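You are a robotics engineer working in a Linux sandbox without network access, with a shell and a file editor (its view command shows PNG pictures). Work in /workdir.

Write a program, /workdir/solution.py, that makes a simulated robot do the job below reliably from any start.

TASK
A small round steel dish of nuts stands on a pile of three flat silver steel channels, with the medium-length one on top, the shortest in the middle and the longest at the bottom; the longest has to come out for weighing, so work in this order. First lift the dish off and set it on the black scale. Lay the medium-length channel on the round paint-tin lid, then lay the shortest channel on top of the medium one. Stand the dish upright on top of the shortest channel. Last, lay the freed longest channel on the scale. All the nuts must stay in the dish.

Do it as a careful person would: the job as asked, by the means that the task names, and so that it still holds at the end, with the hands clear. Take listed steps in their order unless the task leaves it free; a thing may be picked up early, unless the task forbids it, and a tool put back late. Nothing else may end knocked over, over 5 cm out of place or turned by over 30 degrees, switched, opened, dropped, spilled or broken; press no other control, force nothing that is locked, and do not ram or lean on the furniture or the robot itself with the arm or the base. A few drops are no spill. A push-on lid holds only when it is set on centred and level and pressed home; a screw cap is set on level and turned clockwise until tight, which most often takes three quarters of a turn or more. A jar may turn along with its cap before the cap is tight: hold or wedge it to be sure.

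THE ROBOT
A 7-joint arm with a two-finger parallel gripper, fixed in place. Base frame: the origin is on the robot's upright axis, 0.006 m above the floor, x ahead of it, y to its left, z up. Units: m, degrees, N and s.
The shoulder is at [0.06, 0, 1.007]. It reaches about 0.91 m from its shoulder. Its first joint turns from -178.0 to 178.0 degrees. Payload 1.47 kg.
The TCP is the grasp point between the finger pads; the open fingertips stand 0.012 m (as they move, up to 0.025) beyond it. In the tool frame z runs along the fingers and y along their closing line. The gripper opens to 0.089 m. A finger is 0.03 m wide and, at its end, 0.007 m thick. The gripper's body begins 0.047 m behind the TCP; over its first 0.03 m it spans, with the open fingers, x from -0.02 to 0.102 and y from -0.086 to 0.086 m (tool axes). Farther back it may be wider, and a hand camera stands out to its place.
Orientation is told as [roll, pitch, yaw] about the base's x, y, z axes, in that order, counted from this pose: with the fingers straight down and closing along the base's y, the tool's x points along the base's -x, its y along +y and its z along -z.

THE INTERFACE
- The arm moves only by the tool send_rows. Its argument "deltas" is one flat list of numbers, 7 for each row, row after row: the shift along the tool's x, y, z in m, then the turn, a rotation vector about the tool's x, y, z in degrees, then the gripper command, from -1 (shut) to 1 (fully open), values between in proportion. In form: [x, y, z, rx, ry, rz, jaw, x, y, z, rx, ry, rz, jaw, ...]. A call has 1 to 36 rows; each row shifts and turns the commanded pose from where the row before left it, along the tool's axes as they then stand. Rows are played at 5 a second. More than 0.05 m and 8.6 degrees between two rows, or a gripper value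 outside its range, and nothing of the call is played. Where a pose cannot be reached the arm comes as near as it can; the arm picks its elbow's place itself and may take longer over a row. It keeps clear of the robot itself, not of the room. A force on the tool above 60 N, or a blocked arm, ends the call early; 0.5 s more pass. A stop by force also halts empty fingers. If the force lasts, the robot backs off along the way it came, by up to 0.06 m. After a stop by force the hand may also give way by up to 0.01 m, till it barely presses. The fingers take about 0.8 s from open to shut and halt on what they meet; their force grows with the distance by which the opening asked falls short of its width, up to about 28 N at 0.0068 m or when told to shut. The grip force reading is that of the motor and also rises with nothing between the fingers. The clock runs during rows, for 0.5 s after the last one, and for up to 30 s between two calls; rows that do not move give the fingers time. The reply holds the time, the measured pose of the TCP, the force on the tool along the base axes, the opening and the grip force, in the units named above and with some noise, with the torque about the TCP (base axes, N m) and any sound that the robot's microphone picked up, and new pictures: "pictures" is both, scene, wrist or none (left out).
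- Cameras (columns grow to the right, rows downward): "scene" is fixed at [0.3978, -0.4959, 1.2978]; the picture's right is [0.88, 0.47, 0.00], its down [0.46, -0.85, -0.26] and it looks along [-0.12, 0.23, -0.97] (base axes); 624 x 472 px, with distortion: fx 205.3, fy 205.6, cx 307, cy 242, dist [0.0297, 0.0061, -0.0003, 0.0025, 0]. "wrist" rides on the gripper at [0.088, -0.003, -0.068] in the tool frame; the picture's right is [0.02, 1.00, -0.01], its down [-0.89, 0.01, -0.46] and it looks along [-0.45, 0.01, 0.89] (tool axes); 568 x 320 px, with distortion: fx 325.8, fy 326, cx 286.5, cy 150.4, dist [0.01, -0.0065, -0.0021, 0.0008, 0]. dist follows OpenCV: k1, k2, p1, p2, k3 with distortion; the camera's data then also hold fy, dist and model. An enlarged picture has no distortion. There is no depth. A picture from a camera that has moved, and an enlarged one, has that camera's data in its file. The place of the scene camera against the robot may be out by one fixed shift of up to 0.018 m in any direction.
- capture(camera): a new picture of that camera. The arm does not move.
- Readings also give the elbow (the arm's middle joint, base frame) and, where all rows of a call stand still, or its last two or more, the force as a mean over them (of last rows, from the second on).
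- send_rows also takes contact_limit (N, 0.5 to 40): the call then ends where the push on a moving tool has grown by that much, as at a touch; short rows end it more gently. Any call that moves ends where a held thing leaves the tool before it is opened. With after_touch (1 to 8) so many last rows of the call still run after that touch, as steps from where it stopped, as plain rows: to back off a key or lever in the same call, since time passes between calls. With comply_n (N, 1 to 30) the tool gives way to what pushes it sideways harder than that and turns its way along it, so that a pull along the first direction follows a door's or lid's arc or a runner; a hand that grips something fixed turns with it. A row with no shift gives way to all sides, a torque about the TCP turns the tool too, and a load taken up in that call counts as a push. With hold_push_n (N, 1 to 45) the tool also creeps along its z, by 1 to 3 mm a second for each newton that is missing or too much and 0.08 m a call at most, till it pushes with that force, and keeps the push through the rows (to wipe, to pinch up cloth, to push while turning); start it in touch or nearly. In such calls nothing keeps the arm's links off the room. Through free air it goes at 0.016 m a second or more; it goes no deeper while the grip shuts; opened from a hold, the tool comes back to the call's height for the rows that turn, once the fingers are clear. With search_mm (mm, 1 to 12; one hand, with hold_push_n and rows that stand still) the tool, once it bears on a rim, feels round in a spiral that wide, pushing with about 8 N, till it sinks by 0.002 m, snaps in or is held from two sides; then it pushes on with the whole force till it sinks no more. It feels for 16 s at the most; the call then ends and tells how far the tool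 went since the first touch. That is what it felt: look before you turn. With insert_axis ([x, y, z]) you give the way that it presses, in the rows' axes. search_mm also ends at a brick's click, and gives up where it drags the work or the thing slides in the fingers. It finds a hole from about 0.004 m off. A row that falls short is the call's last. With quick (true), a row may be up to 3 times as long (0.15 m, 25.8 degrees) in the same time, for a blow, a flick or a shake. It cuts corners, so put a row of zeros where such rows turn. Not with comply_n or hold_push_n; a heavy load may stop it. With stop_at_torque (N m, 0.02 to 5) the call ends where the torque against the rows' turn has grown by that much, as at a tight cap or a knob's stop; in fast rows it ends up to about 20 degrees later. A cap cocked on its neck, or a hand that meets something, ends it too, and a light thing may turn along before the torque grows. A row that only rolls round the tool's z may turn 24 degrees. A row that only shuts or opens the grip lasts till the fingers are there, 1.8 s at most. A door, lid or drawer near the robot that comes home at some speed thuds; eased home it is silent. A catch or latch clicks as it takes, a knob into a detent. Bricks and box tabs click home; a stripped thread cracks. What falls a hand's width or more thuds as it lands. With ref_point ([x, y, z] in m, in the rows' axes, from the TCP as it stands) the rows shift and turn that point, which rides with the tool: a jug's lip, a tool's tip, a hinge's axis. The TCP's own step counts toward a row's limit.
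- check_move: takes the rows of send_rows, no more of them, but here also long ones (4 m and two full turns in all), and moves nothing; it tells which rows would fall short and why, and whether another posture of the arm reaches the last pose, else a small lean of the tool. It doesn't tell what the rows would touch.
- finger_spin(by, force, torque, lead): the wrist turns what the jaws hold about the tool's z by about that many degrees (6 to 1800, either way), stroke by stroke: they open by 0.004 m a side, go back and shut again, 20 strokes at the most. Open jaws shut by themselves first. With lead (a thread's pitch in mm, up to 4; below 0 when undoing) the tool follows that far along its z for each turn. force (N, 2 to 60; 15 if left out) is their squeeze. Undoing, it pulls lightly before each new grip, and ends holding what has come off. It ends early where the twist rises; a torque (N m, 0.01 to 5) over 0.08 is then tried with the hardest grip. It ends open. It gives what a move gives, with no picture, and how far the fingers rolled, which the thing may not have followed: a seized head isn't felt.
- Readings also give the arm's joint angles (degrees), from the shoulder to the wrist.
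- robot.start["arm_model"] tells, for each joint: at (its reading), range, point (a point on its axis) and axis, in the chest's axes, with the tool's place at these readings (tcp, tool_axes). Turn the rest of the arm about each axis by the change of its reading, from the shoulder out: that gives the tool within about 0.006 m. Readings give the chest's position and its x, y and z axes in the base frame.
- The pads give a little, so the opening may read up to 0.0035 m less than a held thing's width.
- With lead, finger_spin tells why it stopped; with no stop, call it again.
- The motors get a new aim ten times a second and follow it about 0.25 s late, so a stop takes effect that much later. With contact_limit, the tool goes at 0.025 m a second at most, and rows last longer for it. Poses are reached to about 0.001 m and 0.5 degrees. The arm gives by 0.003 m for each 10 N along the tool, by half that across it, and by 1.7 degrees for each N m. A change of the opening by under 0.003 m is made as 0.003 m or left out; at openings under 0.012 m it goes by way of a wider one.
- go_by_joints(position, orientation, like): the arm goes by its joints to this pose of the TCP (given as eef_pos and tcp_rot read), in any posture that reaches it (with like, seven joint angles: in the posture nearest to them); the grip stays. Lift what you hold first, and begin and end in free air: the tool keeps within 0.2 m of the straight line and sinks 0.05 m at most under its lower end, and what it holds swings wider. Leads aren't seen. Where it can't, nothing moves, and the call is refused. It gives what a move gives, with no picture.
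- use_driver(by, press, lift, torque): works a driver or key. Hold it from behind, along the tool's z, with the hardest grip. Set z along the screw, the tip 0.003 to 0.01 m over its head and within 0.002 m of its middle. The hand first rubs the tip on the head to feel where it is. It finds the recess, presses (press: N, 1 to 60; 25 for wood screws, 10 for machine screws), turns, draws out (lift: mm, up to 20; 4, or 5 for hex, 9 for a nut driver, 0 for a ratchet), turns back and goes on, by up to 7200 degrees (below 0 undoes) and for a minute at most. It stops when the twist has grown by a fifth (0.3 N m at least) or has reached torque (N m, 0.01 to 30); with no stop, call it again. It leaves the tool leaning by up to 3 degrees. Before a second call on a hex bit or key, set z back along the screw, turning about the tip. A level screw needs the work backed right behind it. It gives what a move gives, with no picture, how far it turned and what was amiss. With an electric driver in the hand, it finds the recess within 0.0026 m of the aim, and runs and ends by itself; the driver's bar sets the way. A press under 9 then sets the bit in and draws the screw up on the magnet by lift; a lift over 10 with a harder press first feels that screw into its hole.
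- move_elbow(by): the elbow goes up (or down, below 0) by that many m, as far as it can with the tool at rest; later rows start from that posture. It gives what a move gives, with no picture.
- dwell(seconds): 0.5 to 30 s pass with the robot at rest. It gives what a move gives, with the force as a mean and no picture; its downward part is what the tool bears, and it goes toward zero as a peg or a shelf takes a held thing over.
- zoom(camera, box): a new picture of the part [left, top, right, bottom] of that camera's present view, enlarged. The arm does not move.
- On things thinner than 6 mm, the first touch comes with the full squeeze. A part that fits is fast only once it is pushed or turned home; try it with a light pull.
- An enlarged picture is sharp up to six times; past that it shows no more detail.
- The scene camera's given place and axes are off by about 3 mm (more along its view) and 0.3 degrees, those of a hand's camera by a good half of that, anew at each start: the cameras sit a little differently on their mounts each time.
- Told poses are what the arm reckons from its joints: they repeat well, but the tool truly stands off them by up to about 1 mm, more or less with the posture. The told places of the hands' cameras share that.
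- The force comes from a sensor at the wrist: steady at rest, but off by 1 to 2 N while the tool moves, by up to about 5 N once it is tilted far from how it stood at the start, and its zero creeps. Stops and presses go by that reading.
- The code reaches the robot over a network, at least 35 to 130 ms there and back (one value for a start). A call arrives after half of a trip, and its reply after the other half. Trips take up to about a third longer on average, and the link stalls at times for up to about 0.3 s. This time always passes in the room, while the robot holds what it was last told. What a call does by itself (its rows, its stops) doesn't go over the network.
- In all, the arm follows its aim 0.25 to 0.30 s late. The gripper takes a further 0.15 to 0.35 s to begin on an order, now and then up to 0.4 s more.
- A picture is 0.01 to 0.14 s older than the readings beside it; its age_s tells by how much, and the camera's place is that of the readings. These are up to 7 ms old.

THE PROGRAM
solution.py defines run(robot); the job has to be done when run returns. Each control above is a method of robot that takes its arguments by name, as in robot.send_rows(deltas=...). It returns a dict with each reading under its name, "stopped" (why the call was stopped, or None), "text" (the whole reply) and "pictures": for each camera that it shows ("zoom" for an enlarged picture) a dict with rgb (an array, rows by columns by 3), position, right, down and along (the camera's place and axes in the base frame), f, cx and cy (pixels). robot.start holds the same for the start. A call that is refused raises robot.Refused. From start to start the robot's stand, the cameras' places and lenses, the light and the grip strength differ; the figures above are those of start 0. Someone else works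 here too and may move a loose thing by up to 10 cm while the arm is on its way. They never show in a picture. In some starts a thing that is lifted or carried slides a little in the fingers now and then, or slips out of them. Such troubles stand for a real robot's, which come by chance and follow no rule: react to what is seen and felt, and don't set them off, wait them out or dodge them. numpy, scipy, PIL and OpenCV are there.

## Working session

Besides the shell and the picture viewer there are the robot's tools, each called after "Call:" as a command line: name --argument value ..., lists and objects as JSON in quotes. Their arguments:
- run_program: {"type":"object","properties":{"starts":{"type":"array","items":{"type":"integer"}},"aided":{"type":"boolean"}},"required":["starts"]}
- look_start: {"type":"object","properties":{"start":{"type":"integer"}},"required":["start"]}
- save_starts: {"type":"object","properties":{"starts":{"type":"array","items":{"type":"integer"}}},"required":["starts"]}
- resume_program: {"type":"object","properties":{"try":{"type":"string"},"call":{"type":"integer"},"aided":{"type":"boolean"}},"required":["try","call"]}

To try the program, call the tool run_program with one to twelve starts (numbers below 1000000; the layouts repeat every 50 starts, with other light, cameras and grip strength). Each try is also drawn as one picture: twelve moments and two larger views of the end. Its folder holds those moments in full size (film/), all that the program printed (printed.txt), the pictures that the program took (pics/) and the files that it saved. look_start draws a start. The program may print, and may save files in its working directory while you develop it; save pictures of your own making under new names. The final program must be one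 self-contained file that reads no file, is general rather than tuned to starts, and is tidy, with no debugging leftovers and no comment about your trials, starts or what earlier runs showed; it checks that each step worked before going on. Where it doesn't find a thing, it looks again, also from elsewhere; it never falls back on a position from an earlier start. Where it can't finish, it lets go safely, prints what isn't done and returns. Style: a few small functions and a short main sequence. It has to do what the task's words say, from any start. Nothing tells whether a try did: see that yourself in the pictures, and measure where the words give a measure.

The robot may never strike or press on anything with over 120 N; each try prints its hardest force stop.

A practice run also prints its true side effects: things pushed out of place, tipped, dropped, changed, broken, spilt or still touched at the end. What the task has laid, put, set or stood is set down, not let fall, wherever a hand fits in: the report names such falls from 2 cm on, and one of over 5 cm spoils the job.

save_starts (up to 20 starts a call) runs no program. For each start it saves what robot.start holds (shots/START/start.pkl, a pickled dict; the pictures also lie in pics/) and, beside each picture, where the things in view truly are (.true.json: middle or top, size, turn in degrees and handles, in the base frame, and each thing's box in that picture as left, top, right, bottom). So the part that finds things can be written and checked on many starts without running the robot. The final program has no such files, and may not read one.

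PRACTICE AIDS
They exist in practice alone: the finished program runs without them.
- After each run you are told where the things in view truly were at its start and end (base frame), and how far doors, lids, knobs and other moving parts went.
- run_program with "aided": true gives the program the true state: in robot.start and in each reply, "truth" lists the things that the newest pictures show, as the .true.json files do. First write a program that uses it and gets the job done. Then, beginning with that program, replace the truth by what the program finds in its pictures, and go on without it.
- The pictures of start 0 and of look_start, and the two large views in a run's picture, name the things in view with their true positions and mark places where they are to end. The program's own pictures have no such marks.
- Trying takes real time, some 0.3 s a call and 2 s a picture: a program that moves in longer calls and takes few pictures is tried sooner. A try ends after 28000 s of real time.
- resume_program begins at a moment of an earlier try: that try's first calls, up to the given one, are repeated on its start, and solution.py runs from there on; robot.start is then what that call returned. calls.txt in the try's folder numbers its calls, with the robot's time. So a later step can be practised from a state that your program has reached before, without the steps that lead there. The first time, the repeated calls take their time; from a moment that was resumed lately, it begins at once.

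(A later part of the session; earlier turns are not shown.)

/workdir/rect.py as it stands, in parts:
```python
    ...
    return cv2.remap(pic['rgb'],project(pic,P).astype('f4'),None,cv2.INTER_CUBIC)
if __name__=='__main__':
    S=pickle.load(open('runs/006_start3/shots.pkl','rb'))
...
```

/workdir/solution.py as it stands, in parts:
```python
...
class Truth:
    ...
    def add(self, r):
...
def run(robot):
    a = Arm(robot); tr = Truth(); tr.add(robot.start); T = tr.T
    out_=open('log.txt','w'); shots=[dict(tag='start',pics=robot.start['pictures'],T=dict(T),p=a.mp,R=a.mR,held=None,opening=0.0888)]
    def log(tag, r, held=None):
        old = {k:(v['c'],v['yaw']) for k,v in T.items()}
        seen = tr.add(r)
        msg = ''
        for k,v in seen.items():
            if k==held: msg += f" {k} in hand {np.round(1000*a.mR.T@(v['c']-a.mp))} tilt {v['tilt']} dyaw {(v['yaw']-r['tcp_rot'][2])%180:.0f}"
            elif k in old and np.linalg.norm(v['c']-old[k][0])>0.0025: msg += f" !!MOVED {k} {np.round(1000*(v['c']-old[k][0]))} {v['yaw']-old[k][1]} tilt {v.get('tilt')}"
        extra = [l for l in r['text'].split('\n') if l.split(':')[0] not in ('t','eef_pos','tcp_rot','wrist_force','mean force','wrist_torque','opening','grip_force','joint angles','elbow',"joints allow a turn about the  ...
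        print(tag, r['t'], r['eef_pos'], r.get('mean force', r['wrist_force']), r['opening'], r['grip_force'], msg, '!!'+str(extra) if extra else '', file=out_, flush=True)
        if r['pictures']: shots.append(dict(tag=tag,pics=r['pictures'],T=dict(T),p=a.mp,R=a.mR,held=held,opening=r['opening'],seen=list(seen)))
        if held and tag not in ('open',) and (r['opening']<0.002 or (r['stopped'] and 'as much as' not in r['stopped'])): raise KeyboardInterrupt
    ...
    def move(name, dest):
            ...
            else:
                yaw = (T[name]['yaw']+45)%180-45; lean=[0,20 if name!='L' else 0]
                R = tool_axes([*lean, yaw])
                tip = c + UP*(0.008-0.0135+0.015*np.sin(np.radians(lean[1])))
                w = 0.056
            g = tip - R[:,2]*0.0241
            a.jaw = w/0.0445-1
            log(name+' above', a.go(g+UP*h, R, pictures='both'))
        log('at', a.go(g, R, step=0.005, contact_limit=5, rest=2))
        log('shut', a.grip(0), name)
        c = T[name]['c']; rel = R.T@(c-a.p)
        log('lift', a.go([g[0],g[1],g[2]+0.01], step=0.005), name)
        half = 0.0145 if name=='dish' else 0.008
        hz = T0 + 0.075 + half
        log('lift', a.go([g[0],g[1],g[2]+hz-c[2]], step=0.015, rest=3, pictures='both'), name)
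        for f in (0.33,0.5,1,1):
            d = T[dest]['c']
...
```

View /workdir/m.png

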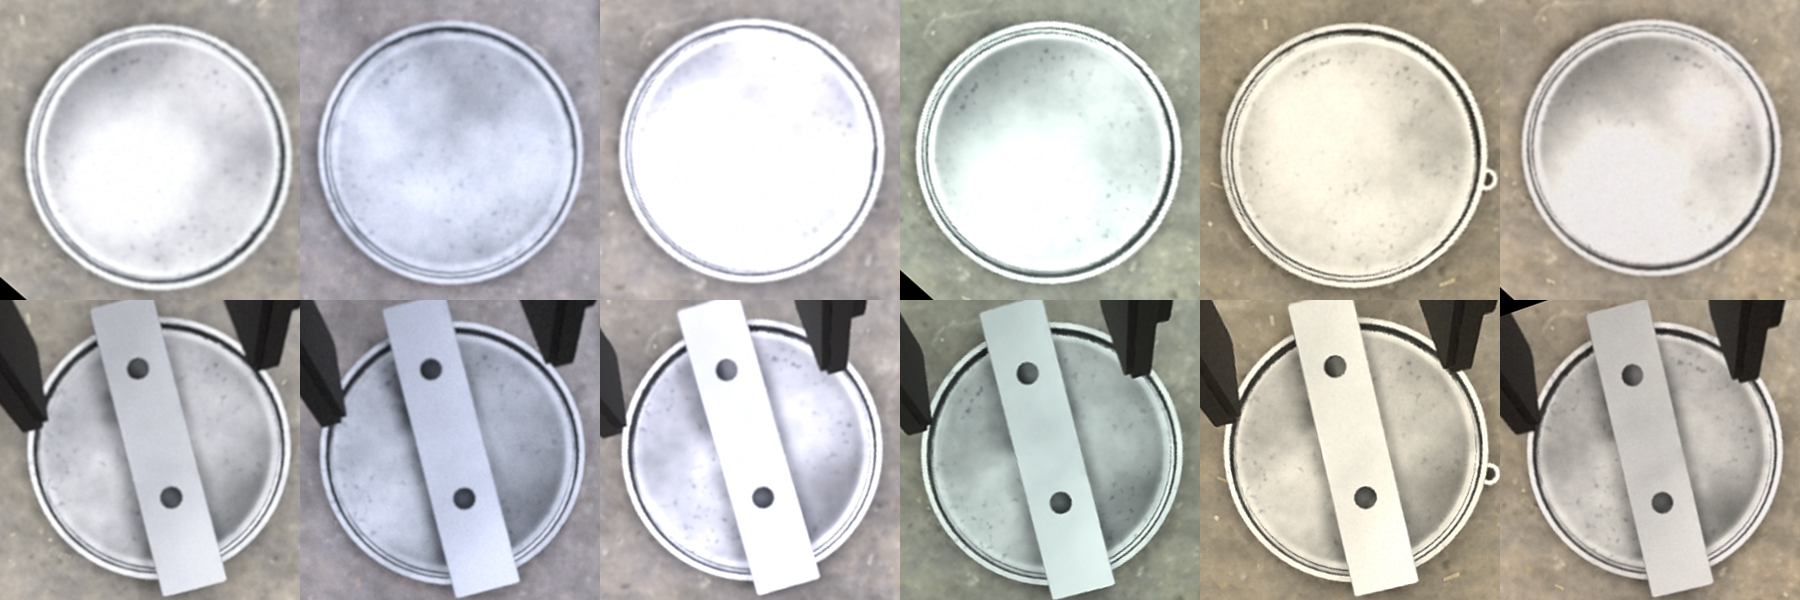

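```bash
cd /workdir; cat > core.py <<'E'
"""Restack a dish of nuts and two channels on a tin lid, then weigh the longest channel.

Things are found by fitting their outlines to the edges in pictures: roughly with the
scene camera, exactly with pairs of wrist pictures. The last millimetres of height are felt.
"""
from dataclasses import dataclass

import cv2
import numpy as np
from scipy import fft, ndimage
from scipy.optimize import least_squares
from scipy.spatial.transform import Rotation

UP = np.array([0.0, 0.0, 1.0])
FINGERS_DOWN = np.diag([-1.0, 1.0, -1.0])
SHOULDER = np.array([0.06, 0.0])
FULL_OPENING = 0.089
FINGERTIP = 0.0245        # how far nearly shut fingertips stand beyond the TCP
BENCH_GUESS = 0.76        # only seeds the first search; the height is then measured
CHANNEL_WIDTH = 0.037
CHANNEL_LEAN = 20         # a hand that leans along the channel reaches farther
FLOOR_RADIUS, RIM_RADIUS, RIM_HEIGHT, WALL_SLOPE = 0.0437, 0.0545, 0.025, 22
CLEARANCE = 0.025         # room kept under a load
GOOD_FIT = 0.7
ATTEMPTS = 5

# A pose is [x, y, z, roll, pitch, yaw, size]; these tell how far a fit may stray in each.
FREE = np.array([0.05, 0.05, 0.015, 0.05, 0.05, 0.5, 0.03])
AT_HEIGHT = np.array([0.05, 0.05, 0.001, 0.005, 0.005, 0.5, 0.03])
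IN_PLACE = np.array([0.01, 0.01, 0.001, 0.005, 0.005, 0.05, 0.003])
IN_HAND = np.array([0.005, 0.005, 0.008, 0.03, 0.05, 0.02, 0.003])


class Mishap(Exception):
    """A move went wrong; its step can be tried again."""


class GiveUp(Exception):
    """The job cannot be finished."""


# ---------------------------------------------------------------- the things

def circle(x, radius, weight, bright=True):
    """Outline rows: x, y, the direction towards the brighter side, weight."""
    count = max(12, int(2 * np.pi * radius / 0.003))
    angles = np.linspace(0, 2 * np.pi, count, endpoint=False)
    out = np.c_[np.cos(angles), np.sin(angles)]
    return np.c_[[x, 0] + radius * out, -out if bright else out, np.full(count, weight / count)]


def rectangle(y, length, width, weight, bright=True, corner=0.002):
    rows = []
    for out in np.array([[0, 1], [0, -1], [1, 0], [-1, 0]]):
        across, span = (width, length) if out[1] else (length, width)
        steps = np.linspace(corner - span / 2, span / 2 - corner, int(span / 0.003))
        rows += [[*([0, y] + out * across / 2 + step * out[::-1]), *(-out if bright else out),
                  weight / 4 / len(steps)] for step in steps]
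    return np.array(rows)


@dataclass(eq=False)
class Thing:
    name: str
    kind: str
    outline: np.ndarray       # edges of the face on which other things lie
    height: float             # of that face above the thing's foot
    pose: np.ndarray = None   # of that face, as last seen or left

    @property
    def middle(self):
        return self.pose[:3]

    def hull(self):
        face = posed(self.outline, self.pose)[0] - self.middle
        top = face * RIM_RADIUS / FLOOR_RADIUS + RIM_HEIGHT * UP if self.kind == "dish" else face
        return self.middle + np.vstack([top, face - self.height * UP])


def channel(name, length, holes):
    edges = [circle(x, 0.006, 0.3 / len(holes), bright=False) for x in holes]
    return Thing(name, "channel", np.vstack(edges + [rectangle(0, length, CHANNEL_WIDTH, 0.7)]), 0.016)


def catalogue():
    case = rectangle(-0.018, 0.17, 0.22, 0.7, bright=False, corner=0.02)
    display = rectangle(-0.1042, 0.061, 0.0245, 0.3)
    return (Thing("scale", "scale", np.vstack([case, display]), 0.018),
            Thing("lid", "lid", circle(0, 0.0792, 1), 0.007),
            Thing("dish", "dish", circle(0, FLOOR_RADIUS, 1), 0.004),
            channel("shortest channel", 0.094, [-0.007]),
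            channel("medium channel", 0.167, [-0.0442, 0.0312]),
            channel("longest channel", 0.233, [-0.0767, -0.0015, 0.0738]))


def posed(outline, pose):
    """An outline's points and their directions in the base frame."""
    axes = Rotation.from_euler("xyz", pose[3:6]).as_matrix()[:, :2].T
    return pose[:3] + pose[6] * outline[:, :2] @ axes, outline[:, 2:4] @ axes


def apart(a, b):
    return np.hypot(a[0] - b[0], a[1] - b[1])


def bearing(point):
    return np.degrees(np.arctan2(point[1] - SHOULDER[1], point[0] - SHOULDER[0]))


# ---------------------------------------------------------------- seeing

class View:
    """A picture's log brightness, read at points in space; NaN behind the given bodies."""

    def __init__(self, picture, bodies=()):
        self.picture, self.eye = picture, np.asarray(picture["position"])
        grey = picture["rgb"].astype(np.float32) @ np.float32([0, 0.3, 0.7])
        self.image = np.log(cv2.GaussianBlur(grey, (0, 0), 0.6) + 20)
        hidden = np.zeros(grey.shape, np.uint8)
        for body in bodies:
            corners = self.project(body).clip(-5000, 5000).astype(np.int32)
            cv2.fillConvexPoly(hidden, cv2.convexHull(corners), 1)
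        self.image[cv2.dilate(hidden, np.ones((9, 9))) > 0] = np.nan

    def project(self, points):
        cam = self.picture
        local = (points - self.eye) @ np.array([cam["right"], cam["down"], cam["along"]]).T
        x, y = np.moveaxis(local[..., :2] / np.maximum(local[..., 2:], 1e-3), -1, 0)
        k1, k2, p1, p2, k3 = cam.get("dist", np.zeros(5))
        near = x * x + y * y < 4
        r = (x * x + y * y) * near
        gain = 1 + r * (k1 + r * (k2 + r * k3)) + 2 * (p1 * y + p2 * x) * near
        return np.stack([cam["f"] * (x * gain + p2 * r) + cam["cx"],
                         cam.get("fy", cam["f"]) * (y * gain + p1 * r) + cam["cy"]], -1)

    def sample(self, points):
        column, row = np.moveaxis(self.project(points), -1, 0)
        return ndimage.map_coordinates(self.image, [row, column], order=1, cval=np.nan)

    def contrast(self, points, normals, shifts):
        """The step in brightness along each normal, at each shift from its point."""
        pixel = np.linalg.norm(points.mean(0) - self.eye) / self.picture["f"]
        half = 0.9 * max(pixel, 0.001) * normals[:, None]
        at = points[:, None] + shifts[:, None] * normals[:, None]
        return self.sample(at + half) - self.sample(at - half)


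def rough_poses(thing, views, middle, radius, cell=0.002, count=4):
    """Level poses at the height of middle where edges run most like the thing's outline."""
    size = fft.next_fast_len(int(2 * (radius + 0.13) / cell))
    x, y = (np.indices((2 * size, 2 * size)) - size) * cell / 2
    edges = 0
    for view in views:
        plan = ndimage.gaussian_filter(view.sample(middle + np.dstack([x, y, 0 * x])), 1, truncate=2)
        gx, gy = np.nan_to_num(np.gradient(plan[::2, ::2]))
        edges = edges + (gx + 1j * gy) ** 2 / (gx ** 2 + gy ** 2 + 0.03 ** 2)
    spectrum = fft.fft2(ndimage.gaussian_filter(edges, 0.7).astype(np.complex64))
    best, best_yaw = np.full((size, size), -np.inf), np.zeros((size, size))
    for yaw in [0] if thing.kind in ("dish", "lid") else np.radians(np.arange(0, 360, 4)):
        points, normals = posed(thing.outline, np.array([0, 0, 0, 0, 0, yaw, 1]))
        stencil = np.zeros((size, size), np.complex64)
        np.add.at(stencil, tuple(np.rint(points[:, :2] / cell).astype(int).T),
                  thing.outline[:, 4] * (normals[:, 0] + 1j * normals[:, 1]) ** 2)
        score = fft.ifft2(spectrum * fft.fft2(stencil).conj()).real
        best_yaw[score > best] = yaw
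        best = np.maximum(best, score)
    x, y = x[::2, ::2], y[::2, ::2]
    peaks = (best == ndimage.maximum_filter(best, 7)) & (np.hypot(x, y) < radius)
    ranked = np.c_[x[peaks], y[peaks], best_yaw[peaks]][np.argsort(-best[peaks])]
    return [np.r_[middle + [dx, dy, 0], 0, 0, yaw, 1] for dx, dy, yaw in ranked[:count]]


def fit(thing, views, start, slack):
    """Pull the outline onto nearby edges. Gives the share that lies on an edge, and the pose."""
    weights, change = thing.outline[:, 4], np.zeros(7)
    for reach in (0.006, 0.004, 0.002, 0.0015):
        points, normals = posed(thing.outline, start + change * slack)
        shifts = np.linspace(-reach, reach, 25)
        sightings = []
        for view in views:
            steps = np.nan_to_num(view.contrast(points, normals, shifts)).clip(0)
            shift = shifts[(np.sqrt(steps) * (1 - 0.3 * (shifts / reach) ** 2)).argmax(1)]
            trust = weights * np.tanh(steps.max(1) / 0.1) * (abs(shift) < reach)
            rays = points + shift[:, None] * normals - view.eye
            sightings.append((view.eye, rays / rays[:, 2:], np.sqrt(60 * trust)))

        def misses(trial):
            moved, result = posed(thing.outline, start + trial * slack)[0], [trial]
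            for eye, rays, trust in sightings:
                miss = ((eye + rays * (moved[:, 2:] - eye[2]) - moved) * normals).sum(1) * 3 / reach
                result.append(trust * miss / (1 + miss ** 2) ** 0.35)
            return np.concatenate(result)

        change = least_squares(misses, change, max_nfev=12).x
    pose = start + change * slack
    steps = np.array([view.contrast(*posed(thing.outline, pose), np.zeros(1))[:, 0] for view in views])
    in_sight = (weights * np.isfinite(steps)).sum()
    return np.nansum(weights * np.tanh(steps / 0.06)) / max(in_sight, 0.3 * len(views) ** 2), pose


def recognise(thing, views, spot, lowest):
    """The thing's pose near spot, at its height or lower, or None if it is not seen there."""
    fits = [fit(thing, views, pose, FREE)
            for z in np.arange(spot[2] + 0.01, lowest - 0.015, -0.01)
            for pose in rough_poses(thing, views, np.r_[spot[:2], z], 0.14, count=3)]
    score, pose = max(fits, key=lambda result: result[0], default=(0, None))
    return pose if score > GOOD_FIT else None


# ---------------------------------------------------------------- the arm

def hand(roll, pitch, yaw):
    return Rotation.from_euler("xyz", [roll, pitch, yaw], degrees=True).as_matrix() @ FINGERS_DOWN


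class Arm:
    """Moves the hand to poses in the base frame and keeps track of the commanded one."""

    def __init__(self, robot):
        self.robot, self.reply, self.jaw = robot, robot.start, 1.0
        self.at, self.axes = self.measured()
        camera = robot.start["pictures"]["wrist"]
        self.eye = (camera["position"] - self.at) @ self.axes
        self.gaze = camera["along"] @ self.axes

    def measured(self):
        return np.array(self.reply["eef_pos"]), hand(*self.reply["tcp_rot"])

    def holding(self):
        return self.jaw == -1 and self.reply["opening"] > 0.0015

    def move(self, goal, axes=None, speed=0.2, feel=None, rest=0):
        """Go straight to a pose. With feel (N), stop at a touch and tell whether there was one."""
        axes = self.axes if axes is None else axes
        shift, turn = goal - self.at, Rotation.from_matrix(self.axes.T @ axes).as_rotvec(degrees=True)
        count = int(max(np.linalg.norm(shift) * 5 / speed, np.linalg.norm(turn) / 8)) + 1
        rows = [[*shift @ self.axes @ Rotation.from_rotvec(turn * i / count, degrees=True).as_matrix() / count,
                 *turn / count, self.jaw] for i in range(count)] + [[0] * 6 + [self.jaw]] * rest
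        options = {"contact_limit": feel} if feel else {}
        for first in range(0, len(rows), 36):
            self.reply = self.robot.send_rows(deltas=np.ravel(rows[first:first + 36]).tolist(), **options)
            stop = self.reply["stopped"]
            if stop and feel and "as was asked" in stop:
                self.at = self.at + shift * ((self.measured()[0] - self.at) @ shift) / (shift @ shift)
                return True
            if stop or "out of reach" in self.reply["text"]:
                self.at, self.axes = self.measured()
                raise Mishap(stop or "a pose was out of reach")
        self.at, self.axes = goal, axes
        return False

    def swing(self, goal, pitch, yaw):
        """Go through free air by the joints, which also brings the elbow back up."""
        like = [bearing(goal), 25, 0, 80, 0, 75 + pitch, bearing(goal) + 180 - yaw]
        self.reply = self.robot.go_by_joints(position=goal.tolist(), orientation=[0, pitch, (yaw + 180) % 360 - 180],
                                             like=[float(angle) for angle in like])
        self.at, self.axes = self.measured()
        if self.reply["stopped"]:
            raise Mishap(self.reply["stopped"])

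    def open_to(self, width, wait=True):
        self.jaw = 2 * width / FULL_OPENING - 1
        if wait:
            self.move(self.at, rest=1)

    def view(self, *bodies):
        """A wrist picture, taken at rest, with the fingers and the given bodies blanked out."""
        self.reply = self.robot.send_rows(deltas=[0] * 6 + [self.jaw], pictures="wrist")
        at, axes = self.measured()
        finger = np.array([[x, self.reply["opening"] / 2 + y, z] for x in (-0.017, 0.017) for y, z in
                           ((0, 0.026), (0.01, 0.026), (0.03, -0.01), (0.05, -0.047), (0, -0.047))])
        fingers = [at + (finger * [1, side, 1]) @ axes.T for side in (-1, 1)]
        return View(self.reply["pictures"]["wrist"], [*fingers, *bodies])

    def survey(self, spot):
        """Two wrist pictures of a spot, from either side."""
        spot = np.r_[SHOULDER + (spot[:2] - SHOULDER) * min(1, 0.76 / apart(spot, SHOULDER)), spot[2]]
        yaw, views = bearing(spot) + 180, []
        self.open_to(FULL_OPENING, wait=False)
        for pitch, aside in ((45, 0.11), (25, -0.11)):
            axes = hand(0, pitch, yaw)
            self.swing(spot + axes @ ([0.015, aside, 0] - 0.29 * self.gaze - self.eye), pitch, yaw)
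            views.append(self.view())
        return views


# ---------------------------------------------------------------- the work

class Bench:
    """Finds the things and moves them onto one another."""

    def __init__(self, robot, things):
        self.robot, self.arm, self.things, self.top = robot, Arm(robot), things, BENCH_GUESS
        self.overview = View(robot.start["pictures"]["scene"])

    def places(self, thing):
        """Where to look for a thing, the likeliest place first."""
        level = self.top + thing.height + (0.048 if thing.kind == "dish" else 0)
        middle = np.r_[SHOULDER, level]

        def sightings(count):
            poses = rough_poses(thing, [self.overview], middle, 0.9, cell=0.003, count=12)
            return [pose[:3] for pose in poses if apart(pose, SHOULDER) > 0.42][:count]

        expected = sightings(1) if thing.pose is None else [thing.middle]
        yield from expected
        self.arm.swing(np.r_[SHOULDER + [-0.1, -0.38], self.top + 0.28], 0, 75)
        self.overview = View(self.robot.capture(camera="scene")["pictures"]["scene"])
        yield from sightings(2)
        for spot in expected:
            yield from spot + np.array([[0.12, 0, 0], [0, 0.12, 0], [-0.12, 0, 0], [0, -0.12, 0]])

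    def find(self, thing):
        """Measure the thing's pose. Gives the pictures that show it."""
        for spot in self.places(thing):
            views = self.arm.survey(spot)
            pose = recognise(thing, views, spot, self.top + thing.height)
            if pose is not None and apart(pose, spot) > 0.04:
                views = self.arm.survey(pose[:3])
                pose = recognise(thing, views, pose[:3], pose[2])
            if pose is not None:
                thing.pose = pose
                if thing.kind == "scale":
                    self.top = pose[2] - thing.height
                for other in self.things:
                    if thing.kind == "dish" and other.kind == "channel" and other.pose is None:
                        other.pose = pose.copy()
                return views
        raise GiveUp(f"the {thing.name} is not to be seen")

    def stands(self, stack):
        """Look whether the stack's last thing lies level on its middle, and as high as it should."""
        base, last = stack[0], stack[-1]
        views = self.find(base)
        if last is base:
            return True
        due = base.middle + UP * sum(thing.height for thing in stack[1:])
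        pose = recognise(last, views, due, due[2])
        if pose is None:
            return False
        last.pose = pose
        return apart(pose, due) < 0.02 and abs(pose[2] - due[2]) < 0.008 and np.hypot(*pose[3:5]) < 0.12

    def grasp_dish(self, dish):
        """Straddle the near wall with the fingers along its slope."""
        arm, angles = self.arm, (-WALL_SLOPE, 0, bearing(dish.middle) + 90)
        axes = hand(*angles)
        rim = dish.middle + dish.pose[6] * (RIM_RADIUS * hand(0, 0, angles[2])[:, 1] + RIM_HEIGHT * UP)
        grip = rim + (0.017 - FINGERTIP) * axes[:, 2]
        arm.open_to(0.028, wait=False)
        arm.move(grip - 0.03 * axes[:, 2] + 0.05 * UP, axes)
        self.confirm(dish)
        arm.move(grip - 0.03 * axes[:, 2], speed=0.1)
        arm.move(grip, speed=0.015, feel=4)
        if np.linalg.norm(arm.at - grip) > 0.007:
            raise Mishap("the fingers met the dish too early")
        arm.open_to(0)
        if not 0.0015 < arm.reply["opening"] < 0.012:
            raise Mishap("the fingers missed the dish's wall")
        return angles

    def grasp_channel(self, bar):
        """Feel for the channel's top, then take its sides just short of whatever lies under it."""
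        arm, radial = self.arm, bearing(bar.middle) + 180
        angles = (0, CHANNEL_LEAN, radial + (np.degrees(bar.pose[5]) - radial + 125) % 180 - 125)
        axes = hand(*angles)
        on_top = bar.middle - axes @ [-0.007, 0, FINGERTIP] + 0.003 * UP
        arm.open_to(0.022, wait=False)
        arm.move(on_top + 0.07 * UP, axes)
        self.confirm(bar)
        arm.move(on_top + 0.012 * UP, speed=0.1)
        if not arm.move(on_top - 0.01 * UP, speed=0.008, feel=3):
            raise Mishap(f"the {bar.name} was not felt where it was seen")
        felt = arm.at
        arm.move(felt + 0.003 * UP)
        arm.open_to(0.058)
        arm.move(felt - (bar.height * bar.pose[6] - 0.0015) * UP, speed=0.015, feel=4)
        if felt[2] - arm.at[2] < 0.009:
            raise Mishap(f"the fingers found no room beside the {bar.name}")
        arm.open_to(0)
        if abs(arm.reply["opening"] - CHANNEL_WIDTH) > 0.006:
            raise Mishap(f"the fingers missed the {bar.name}'s sides")
        bar.pose[:3] -= axes[:, 1] * ((bar.middle - arm.at) @ axes[:, 1])
        return angles

    def confirm(self, thing, *bodies):
        """A last look from close by, in case the thing was moved while the arm was on its way."""
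        score, pose = fit(thing, [self.arm.view(*bodies)], thing.pose, IN_PLACE)
        if score < 0.5:
            raise Mishap(f"the {thing.name} is no longer where it was")
        return pose

    def carry(self, thing, support, angles):
        """Take the held thing over its support and lower it until that bears it."""
        arm, (roll, pitch, yaw), radial = self.arm, angles, bearing(support.middle) + 180
        if thing.kind == "dish":
            new_yaw = radial - 90
        elif support.kind == "lid" or support.kind == "scale" and apart(support.middle, SHOULDER) > 0.705:
            new_yaw = radial
        else:
            new_yaw = radial + (np.degrees(support.pose[5]) - radial + 125) % 180 - 125
        axes, in_hand = hand(roll, pitch, new_yaw), (thing.middle - arm.at) @ arm.axes
        goal = support.middle + thing.height * UP - axes @ in_hand
        height = max(arm.at[2], goal[2]) + CLEARANCE
        try:
            arm.move(np.r_[arm.at[:2], height], speed=0.05)
            arm.move(np.r_[goal[:2], height] - 0.04 * hand(0, 0, new_yaw)[:, 0], axes, speed=0.12)
        finally:
            thing.pose[:3] = arm.at + arm.axes @ in_hand
            thing.pose[3:6] = 0, 0, thing.pose[5] + np.radians(arm.reply["tcp_rot"][2] - yaw)
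        score, pose = fit(thing, [arm.view()], thing.pose, IN_HAND)
        if score > 0.5:
            thing.pose = pose
        offset = thing.middle - arm.measured()[0]
        goal = self.confirm(support, thing.hull())[:3] + thing.height * UP - offset
        thing.pose[:3] = goal + offset
        arm.move(goal + 0.018 * UP, speed=0.08)
        if not arm.move(goal - 0.008 * UP, speed=0.008, feel=3):
            raise Mishap(f"the {support.name} was not felt under the {thing.name}")

    def let_go(self):
        """Open the fingers a little, draw them out along their length and rise into free air."""
        arm = self.arm
        if arm.jaw == -1:
            arm.open_to(min(arm.reply["opening"] + 0.021, FULL_OPENING))
        if arm.at[2] < self.top + 0.15:
            arm.move(arm.at - 0.025 * arm.axes[:, 2], speed=0.05)
            arm.move(np.r_[arm.at[:2] + 0.05 * (SHOULDER - arm.at[:2]), self.top + 0.17])

    def transfer(self, thing, support):
        arm = self.arm
        try:
            angles = self.grasp_dish(thing) if thing.kind == "dish" else self.grasp_channel(thing)
            origin, pose = arm.at, thing.pose.copy()
            try:
                self.carry(thing, support, angles)
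            except Mishap:
                if arm.holding():
                    height = max(arm.at[2], origin[2]) + CLEARANCE
                    arm.move(np.r_[arm.at[:2], height], speed=0.05)
                    arm.move(np.r_[origin[:2], height], hand(*angles), speed=0.12)
                    thing.pose = pose
                    arm.move(origin - (pose[2] - self.top) * UP, speed=0.012, feel=3)
                raise
        finally:
            self.let_go()

    def build(self, stack):
        """Put the stack's last thing on the others, until a look shows that it lies well."""
        *under, thing = stack
        for _ in range(ATTEMPTS):
            try:
                if not self.stands(under):
                    self.build(under)
                self.find(thing)
                self.transfer(thing, under[-1])
                if self.stands(stack):
                    return
            except (Mishap, self.robot.Refused) as mishap:
                print(f"Moving the {thing.name}: {mishap}")
        raise GiveUp(f"the {thing.name} does not lie well after {ATTEMPTS} attempts")


def run(robot):
    things = scale, lid, dish, shortest, medium, longest = catalogue()
    bench = Bench(robot, things)
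    steps = [[scale, dish], [lid, medium], [lid, medium, shortest], [lid, medium, shortest, dish], [scale, longest]]
    try:
        while steps:
            bench.build(steps[0])
            steps.pop(0)
    except GiveUp as reason:
        print(f"Stopped: {reason}. Not done:", ", ".join(f"{s[-1].name} onto {s[-2].name}" for s in steps))
E
cat > tail.py <<'E'


# ======================= practice-only wrapper
import pickle, time
_SHORT = {'scale':'scale','lid':'lid','dish':'dish','shortest channel':'S','medium channel':'M','longest channel':'L'}
_DZ = dict(M=.008, S=.008, L=.008, dish=-0.0105, lid=0.003, scale=0)
_T = {}; _rec = []; _log = open('log.txt', 'w'); _st = {'t':0,'n':0,'seen':[]}
def _p(*a): print(f"{_st['t']:6.1f} #{_st['n']}", *a, file=_log, flush=True)
def _truth(r):
    if 't' in r: _st['t'] = r['t']
    if 'opening' in r: _st['r'] = r
    _st['seen'] = []
    for t in r.get('truth', []):
        n = {'nut dish':'dish','parts scale pan':'scale','paint tin lid':'lid'}.get(t['name'])
        if t['name']=='punched channel': n = 'S' if t['size'][0]<0.13 else 'M' if t['size'][0]<0.2 else 'L'
        if n:
            new = np.array([*(np.array(t.get('centre', t.get('top')))+[0,0,_DZ[n]]), t.get('tilt',0), 0, np.radians(t['yaw']), 1])
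            if n in _T and np.linalg.norm(new[:3]-_T[n][:3])>0.004 and apart(new, _st['r']['eef_pos'])>0.07: _p('!!MOVED', n, np.round(1000*(new-_T[n])[:3]), 'tilt', new[3])
            _T[n] = new; _st['seen'].append(n)
def _err(n, pose):
    if pose is None: return '!!None'
    s = f"tilt {np.degrees(np.hypot(*pose[3:5])):.1f} size {pose[6]:.3f}"
    if n not in _st['seen']: return f"at {np.round(pose[:3],4)} yaw {np.degrees(pose[5]):.1f} "+s
    e = 1000*(pose-_T[n])[:3]
    return f"err {np.round(e,1)} dyaw {(np.degrees(pose[5]-_T[n][5])+90)%360-90 if n not in ('lid','dish') else 0:.1f} {s} (true tilt {_T[n][3]:.0f})" + (' !!' if np.linalg.norm(e)>8 else '')
class _Spy:
    def __init__(s, robot): s._r = robot; s.start = robot.start; s.Refused = robot.Refused; _truth(robot.start)
    def __getattr__(s, name):
        def call(**kw):
            try: r = getattr(s._r, name)(**kw)
            except s.Refused as e: _p('!!refused', name, kw, e); raise
            _st['n'] += 1; _truth(r)
            if r.get('stopped') and 'as was asked' in r['stopped']: _p('touch', r['eef_pos'], r['wrist_force'], r['opening'])
            extra = [l for l in r['text'].split('\n') if l.split(':')[0] not in ('t','eef_pos','tcp_rot','wrist_force','mean force','wrist_torque','opening','grip_force','joint angles','elbow',"joints allow a turn about the tool's z of",'chest position','chest axes') and 'as much as was asked' not in l]
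            if extra and name not in ('zoom','capture'): _p('!!' if name=='send_rows' else '', name, str(extra)[:200], r.get('joint angles'))
            return r
        return call
def _pack(views): return [dict(picture=v.picture, nan=np.packbits(np.isnan(v.image))) for v in views]
_recognise, _fit, _run, _stands = recognise, fit, run, Bench.stands
_scores = []
def recognise(thing, views, *a, **k):
    n = _SHORT[thing.name]; t0 = time.process_time(); _scores.clear()
    pose = _recognise(thing, views, *a, **k)
    ref = pose if pose is not None else _T.get(n, np.zeros(3))
    good = max([s for s,p in _scores if np.linalg.norm((p-ref)[:3])<0.008], default=0); bad = max([s for s,p in _scores if np.linalg.norm((p-ref)[:3])>=0.008], default=0)
    _p('recognise', n, f'{good:.2f}/{bad:.2f}', _err(n, pose), f'{time.process_time()-t0:.1f}s')
    _rec.append(dict(what='recognise', n=n, views=_pack(views), args=a[:2], T=dict(_T), seen=list(_st['seen']), pose=pose, t=_st['t']))
    return pose
def fit(thing, views, start, slack):
    score, pose = _fit(thing, views, start, slack); n = _SHORT[thing.name]
    _scores.append((score, pose))
    if slack is IN_HAND or slack is IN_PLACE:
        what = 'hand' if slack is IN_HAND else 'confirm'
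        _p(what, n, f'{score:.2f}', _err(n, pose), 'shift', np.round(1000*(pose-start)[:3],1))
        _rec.append(dict(what=what, n=n, views=_pack(views), start=start.copy(), T=dict(_T), seen=list(_st['seen']), pose=pose.copy(), t=_st['t']))
    return score, pose
def _stands2(self, stack):
    ok = _stands(self, stack); ns = [_SHORT[t.name] for t in stack]
    if len(ns)>1: _p('stands' if ok else '!!stands NOT', ns, *(['true offset', np.round(1000*(_T[ns[-1]]-_T[ns[-2]])[:3]), 'tilt', _T[ns[-1]][3]] if ns[-1] in _T and ns[-2] in _T else []))
    return ok
Bench.stands = _stands2
def run(robot):
    try: _run(_Spy(robot))
    finally: pickle.dump(_rec, open('rec.pkl','wb'))
E
cat core.py tail.py > solution.py; rm runs/006_start{1,7,11,12}/shots.pkl; df -h . | tail -1
```

```text
/dev/vda        252G  2.4G   79G   3% /
```

Call:
run_program --starts '[7]' --aided true

```text
start 7: the program ran to its end; ended at 279 s after 136 calls; force stops 0; side effects: none; picture: runs/007_start7/film.png
truly, at the start (base frame, m): nut dish middle [0.409, -0.443, 0.83], turned -135.0 degrees; parts scale pan top [0.609, -0.267, 0.786], turned -122.0 degrees; punched channel middle [0.409, -0.443, 0.808], turned -135.0 degrees; paint tin lid middle [0.202, -0.573, 0.771], turned -109.0 degrees; punched channel middle [0.409, -0.443, 0.776], turned -135.0 degrees; parts scale tare button middle [0.491, -0.259, 0.787], slid to -0.0 (shut 0.0, open 0.002); parts scale middle [0.594, -0.258, 0.777], turned -122.0 degrees
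truly, at the end (base frame, m): 
truly, parts that move: parts scale tare button slides from 0 (shut) to 2 (open) mm: -0 at the start, -0 to -0 on the way, -0 at the end
Stopped: the lid is not to be seen. Not done: dish onto shortest channel, longest channel onto scale
```

```bash
cd /workdir; cut -c1-170 runs/007_start7/log.txt | head -70
```

```text
   9.8 #4 recognise scale 1.00/0.60 err [ 0.2  1.6 -0.8] dyaw 0.5 tilt 0.5 size 1.002 (true tilt 0) 0.7s
  18.5 #8 recognise dish 1.00/0.54 err [ 0.7  0.8 -0.4] dyaw 0.0 tilt 1.0 size 1.014 (true tilt 0) 1.0s
  23.3 #10 confirm dish 1.00 at [ 0.4084 -0.4439  0.8191] yaw 0.0 tilt 0.8 size 1.014 shift [-1.3 -1.7 -0. ]
  34.0 #16 hand dish 0.92 err [ 7.5  1.7 -2.2] dyaw 0.0 tilt 3.4 size 1.014 (true tilt 1) !! shift [ 4.9  3.1 -2.8]
  34.9 #17 confirm scale 0.98 err [ 0.3 -0.6 -0.7] dyaw 0.2 tilt 0.3 size 1.002 (true tilt 0) shift [ 0.1 -2.2  0.1]
  40.3 #19 touch [0.5482, -0.2455, 0.8224] [-0.1, -0.2, 0.2] 0.0056
  53.1 #26 recognise scale 1.00/0.61 err [-0.   1.7 -1.1] dyaw 0.5 tilt 0.4 size 1.004 (true tilt 0) 0.7s
  53.1 #26 recognise dish 1.00/0.02 err [ 0.   2.1 -0.7] dyaw 0.0 tilt 0.3 size 1.016 (true tilt 0) 0.4s
  53.1 #26 stands ['scale', 'dish'] true offset [-9. -2.  4.] tilt 0.0
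  63.5 #30 recognise lid 1.00/0.47 at [ 0.203  -0.5723  0.7747] yaw -0.0 tilt 0.4 size 1.002 0.5s
  71.8 #34 recognise M 0.90/0.68 err [0.3 0.9 0.5] dyaw -0.4 tilt 1.2 size 1.000 (true tilt 0) 1.5s
  76.9 #36 confirm M 0.87 at [ 0.4095 -0.4439  0.8166] yaw 224.6 tilt 1.2 size 1.001 shift [ 0.2 -1.8  0.1]
  80.8 #38 touch [0.41, -0.4414, 0.844] [0.1, -0.1, 0.6] 0.0217
  92.0 #45 hand M 0.74 at [ 0.1933 -0.5334  0.8408] yaw 283.7 tilt 1.0 size 1.000 shift [-0.   0.1 -0.7]
  92.9 #46 confirm lid 1.00 at [ 0.2027 -0.5725  0.775 ] yaw -0.0 tilt 0.4 size 1.002 shift [-0.3 -0.2  0.3]
  98.3 #48 touch [0.2004, -0.5719, 0.8046] [0.3, 0.2, -0.5] 0.0369
 111.0 #55 recognise lid 0.85/0.55 at [ 0.2028 -0.5719  0.7751] yaw -0.0 tilt 0.3 size 1.003 0.4s
 111.0 #55 recognise M 0.82/0.55 at [ 0.2016 -0.5728  0.7908] yaw 283.8 tilt 1.3 size 1.004 0.6s
 111.0 #55 stands ['lid', 'M'] true offset [207. 130.  42.] tilt 0.0
 120.9 #59 recognise lid 0.85/0.57 at [ 0.2028 -0.572   0.775 ] yaw -0.0 tilt 0.4 size 1.002 0.4s
 120.9 #59 recognise M 0.80/0.53 at [ 0.2019 -0.5731  0.7911] yaw 283.7 tilt 2.0 size 0.999 0.6s
 120.9 #59 stands ['lid', 'M'] true offset [207. 130.  42.] tilt 0.0
 128.9 #62 !!MOVED M [-209. -130.  -26.] tilt 0.0
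 129.7 #63 recognise S 0.93/0.82 err [0.7 1.  0. ] dyaw -0.3 tilt 0.2 size 1.002 (true tilt 0) 1.3s
 134.7 #65 confirm S 0.93 at [ 0.4095 -0.4437  0.7999] yaw 224.6 tilt 0.2 size 1.001 shift [-0.2 -1.7 -0.2]
 138.7 #67 touch [0.4103, -0.441, 0.828] [-0.1, 0.0, 0.6] 0.0223
 150.1 #74 hand S 0.58 at [ 0.1922 -0.5349  0.8324] yaw 283.7 tilt 5.1 size 1.002 shift [-0.2 -0.7  0.2]
 150.9 #75 confirm M 0.63 at [ 0.2014 -0.5732  0.791 ] yaw 283.8 tilt 2.0 size 0.999 shift [-0.6 -0.1 -0.1]
 155.8 #77 touch [0.1996, -0.5727, 0.8202] [0.0, 0.0, 0.1] 0.0369
 168.6 #84 recognise lid 0.86/0.52 at [ 0.2029 -0.572   0.7753] yaw 0.0 tilt 0.1 size 1.001 0.4s
 168.6 #84 recognise S 0.71/0.51 at [ 0.2009 -0.5747  0.8067] yaw 283.9 tilt 0.6 size 1.001 0.5s
 168.6 #84 stands ['lid', 'M', 'S'] true offset [209. 130.  10.] tilt 0.0
 178.6 #88 recognise lid 0.85/0.54 at [ 0.2028 -0.5719  0.7751] yaw 0.0 tilt 0.2 size 1.002 0.4s
 178.6 #88 recognise S 0.71/0.51 at [ 0.2008 -0.5746  0.8066] yaw 283.9 tilt 0.5 size 1.002 0.5s
 178.6 #88 stands ['lid', 'M', 'S'] true offset [209. 130.  10.] tilt 0.0
 183.6 #89 !!MOVED S [-209. -132.    6.] tilt 1.0
 188.9 #92 recognise dish 1.00/0.65 err [ 0.3  1.9 -0.7] dyaw 0.0 tilt 0.5 size 1.016 (true tilt 0) 0.6s
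 193.5 #94 confirm dish 1.00 err [-0.1 -0.1 -0.5] dyaw 0.0 tilt 0.3 size 1.016 (true tilt 0) shift [-0.4 -2.   0.2]
 205.7 #100 hand dish 0.85 at [ 0.2377 -0.5624  0.8344] yaw -49.9 tilt 2.0 size 1.016 shift [-1.9  2.7 -1.3]
 206.5 #101 confirm S 0.75 at [ 0.1989 -0.5754  0.8071] yaw 284.1 tilt 0.5 size 1.002 shift [-1.9 -0.7  0.5]
 211.6 #103 touch [0.1857, -0.5203, 0.8414] [-0.3, -0.1, 0.5] 0.0059
 224.3 #110 recognise lid 0.55/0.11 !!None 0.4s
 226.8 #111 !!MOVED dish [-399. -309.  -26.] tilt 1.0
 235.5 #116 recognise lid 0.53/0.13 !!None 0.4s
 245.1 #120 recognise lid 0.52/0.13 !!None 0.4s
 255.2 #124 recognise lid 0.65/0.22 !!None 0.4s
 263.6 #128 recognise lid 0.34/0.27 !!None 0.4s
 271.2 #132 recognise lid 0.55/0.23 !!None 0.4s
 278.7 #136 recognise lid 0.42/0.36 !!None 0.4s
```

```bash
cd /workdir; cat > recm.py <<'E'
import pickle,sys,numpy as np,cv2,core
TH=dict(zip(('scale','lid','dish','S','M','L'),core.catalogue()))
def views(r):
    out=[]
    for v in r['views']:
        w=core.View(v['picture']); w.image[np.unpackbits(v['nan'])[:w.image.size].reshape(w.image.shape)>0]=np.nan; out.append(w)
    return out
if __name__=='__main__':
    sc=float(sys.argv[1]); cols=int(sys.argv[2]); ims=[]
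    for a in sys.argv[3:]:
        d,ts=a.split(':'); R=pickle.load(open(f'runs/{d}/rec.pkl','rb'))
        for t in ts.split(','):
            rs=[r for r in R if abs(r['t']-float(t))<0.05]
            for k,v in enumerate(views(rs[0])):
                im=v.picture['rgb'].copy(); m=np.isnan(v.image); im[m]=im[m]*0.75+[0,0,60]
                for r in rs:
                    if r['pose'] is not None:
                        for p in v.project(core.posed(TH[r['n']].outline,r['pose'])[0]): cv2.circle(im,tuple(np.rint(p).clip(-999,9999).astype(int)),1,(255,0,0),-1)
                im=cv2.resize(im,(int(568*sc),int(320*sc)),interpolation=cv2.INTER_AREA); cv2.putText(im,f"{d} {t} {rs[-1]['n']}",(3,12),0,0.4,(255,255,0)); ims.append(im)
    while len(ims)%cols: ims.append(ims[0]*0)
    cv2.imwrite('m.png',np.vstack([np.hstack(ims[i:i+cols]) for i in range(0,len(ims),cols)])[...,::-1])
E
python3 recm.py 0.7 4 007_start7:71.8,129.7,111.0,168.6,224.3,34.0,92.0,150.1,150.9,206.5,34.9
```

```text
(no output)
```

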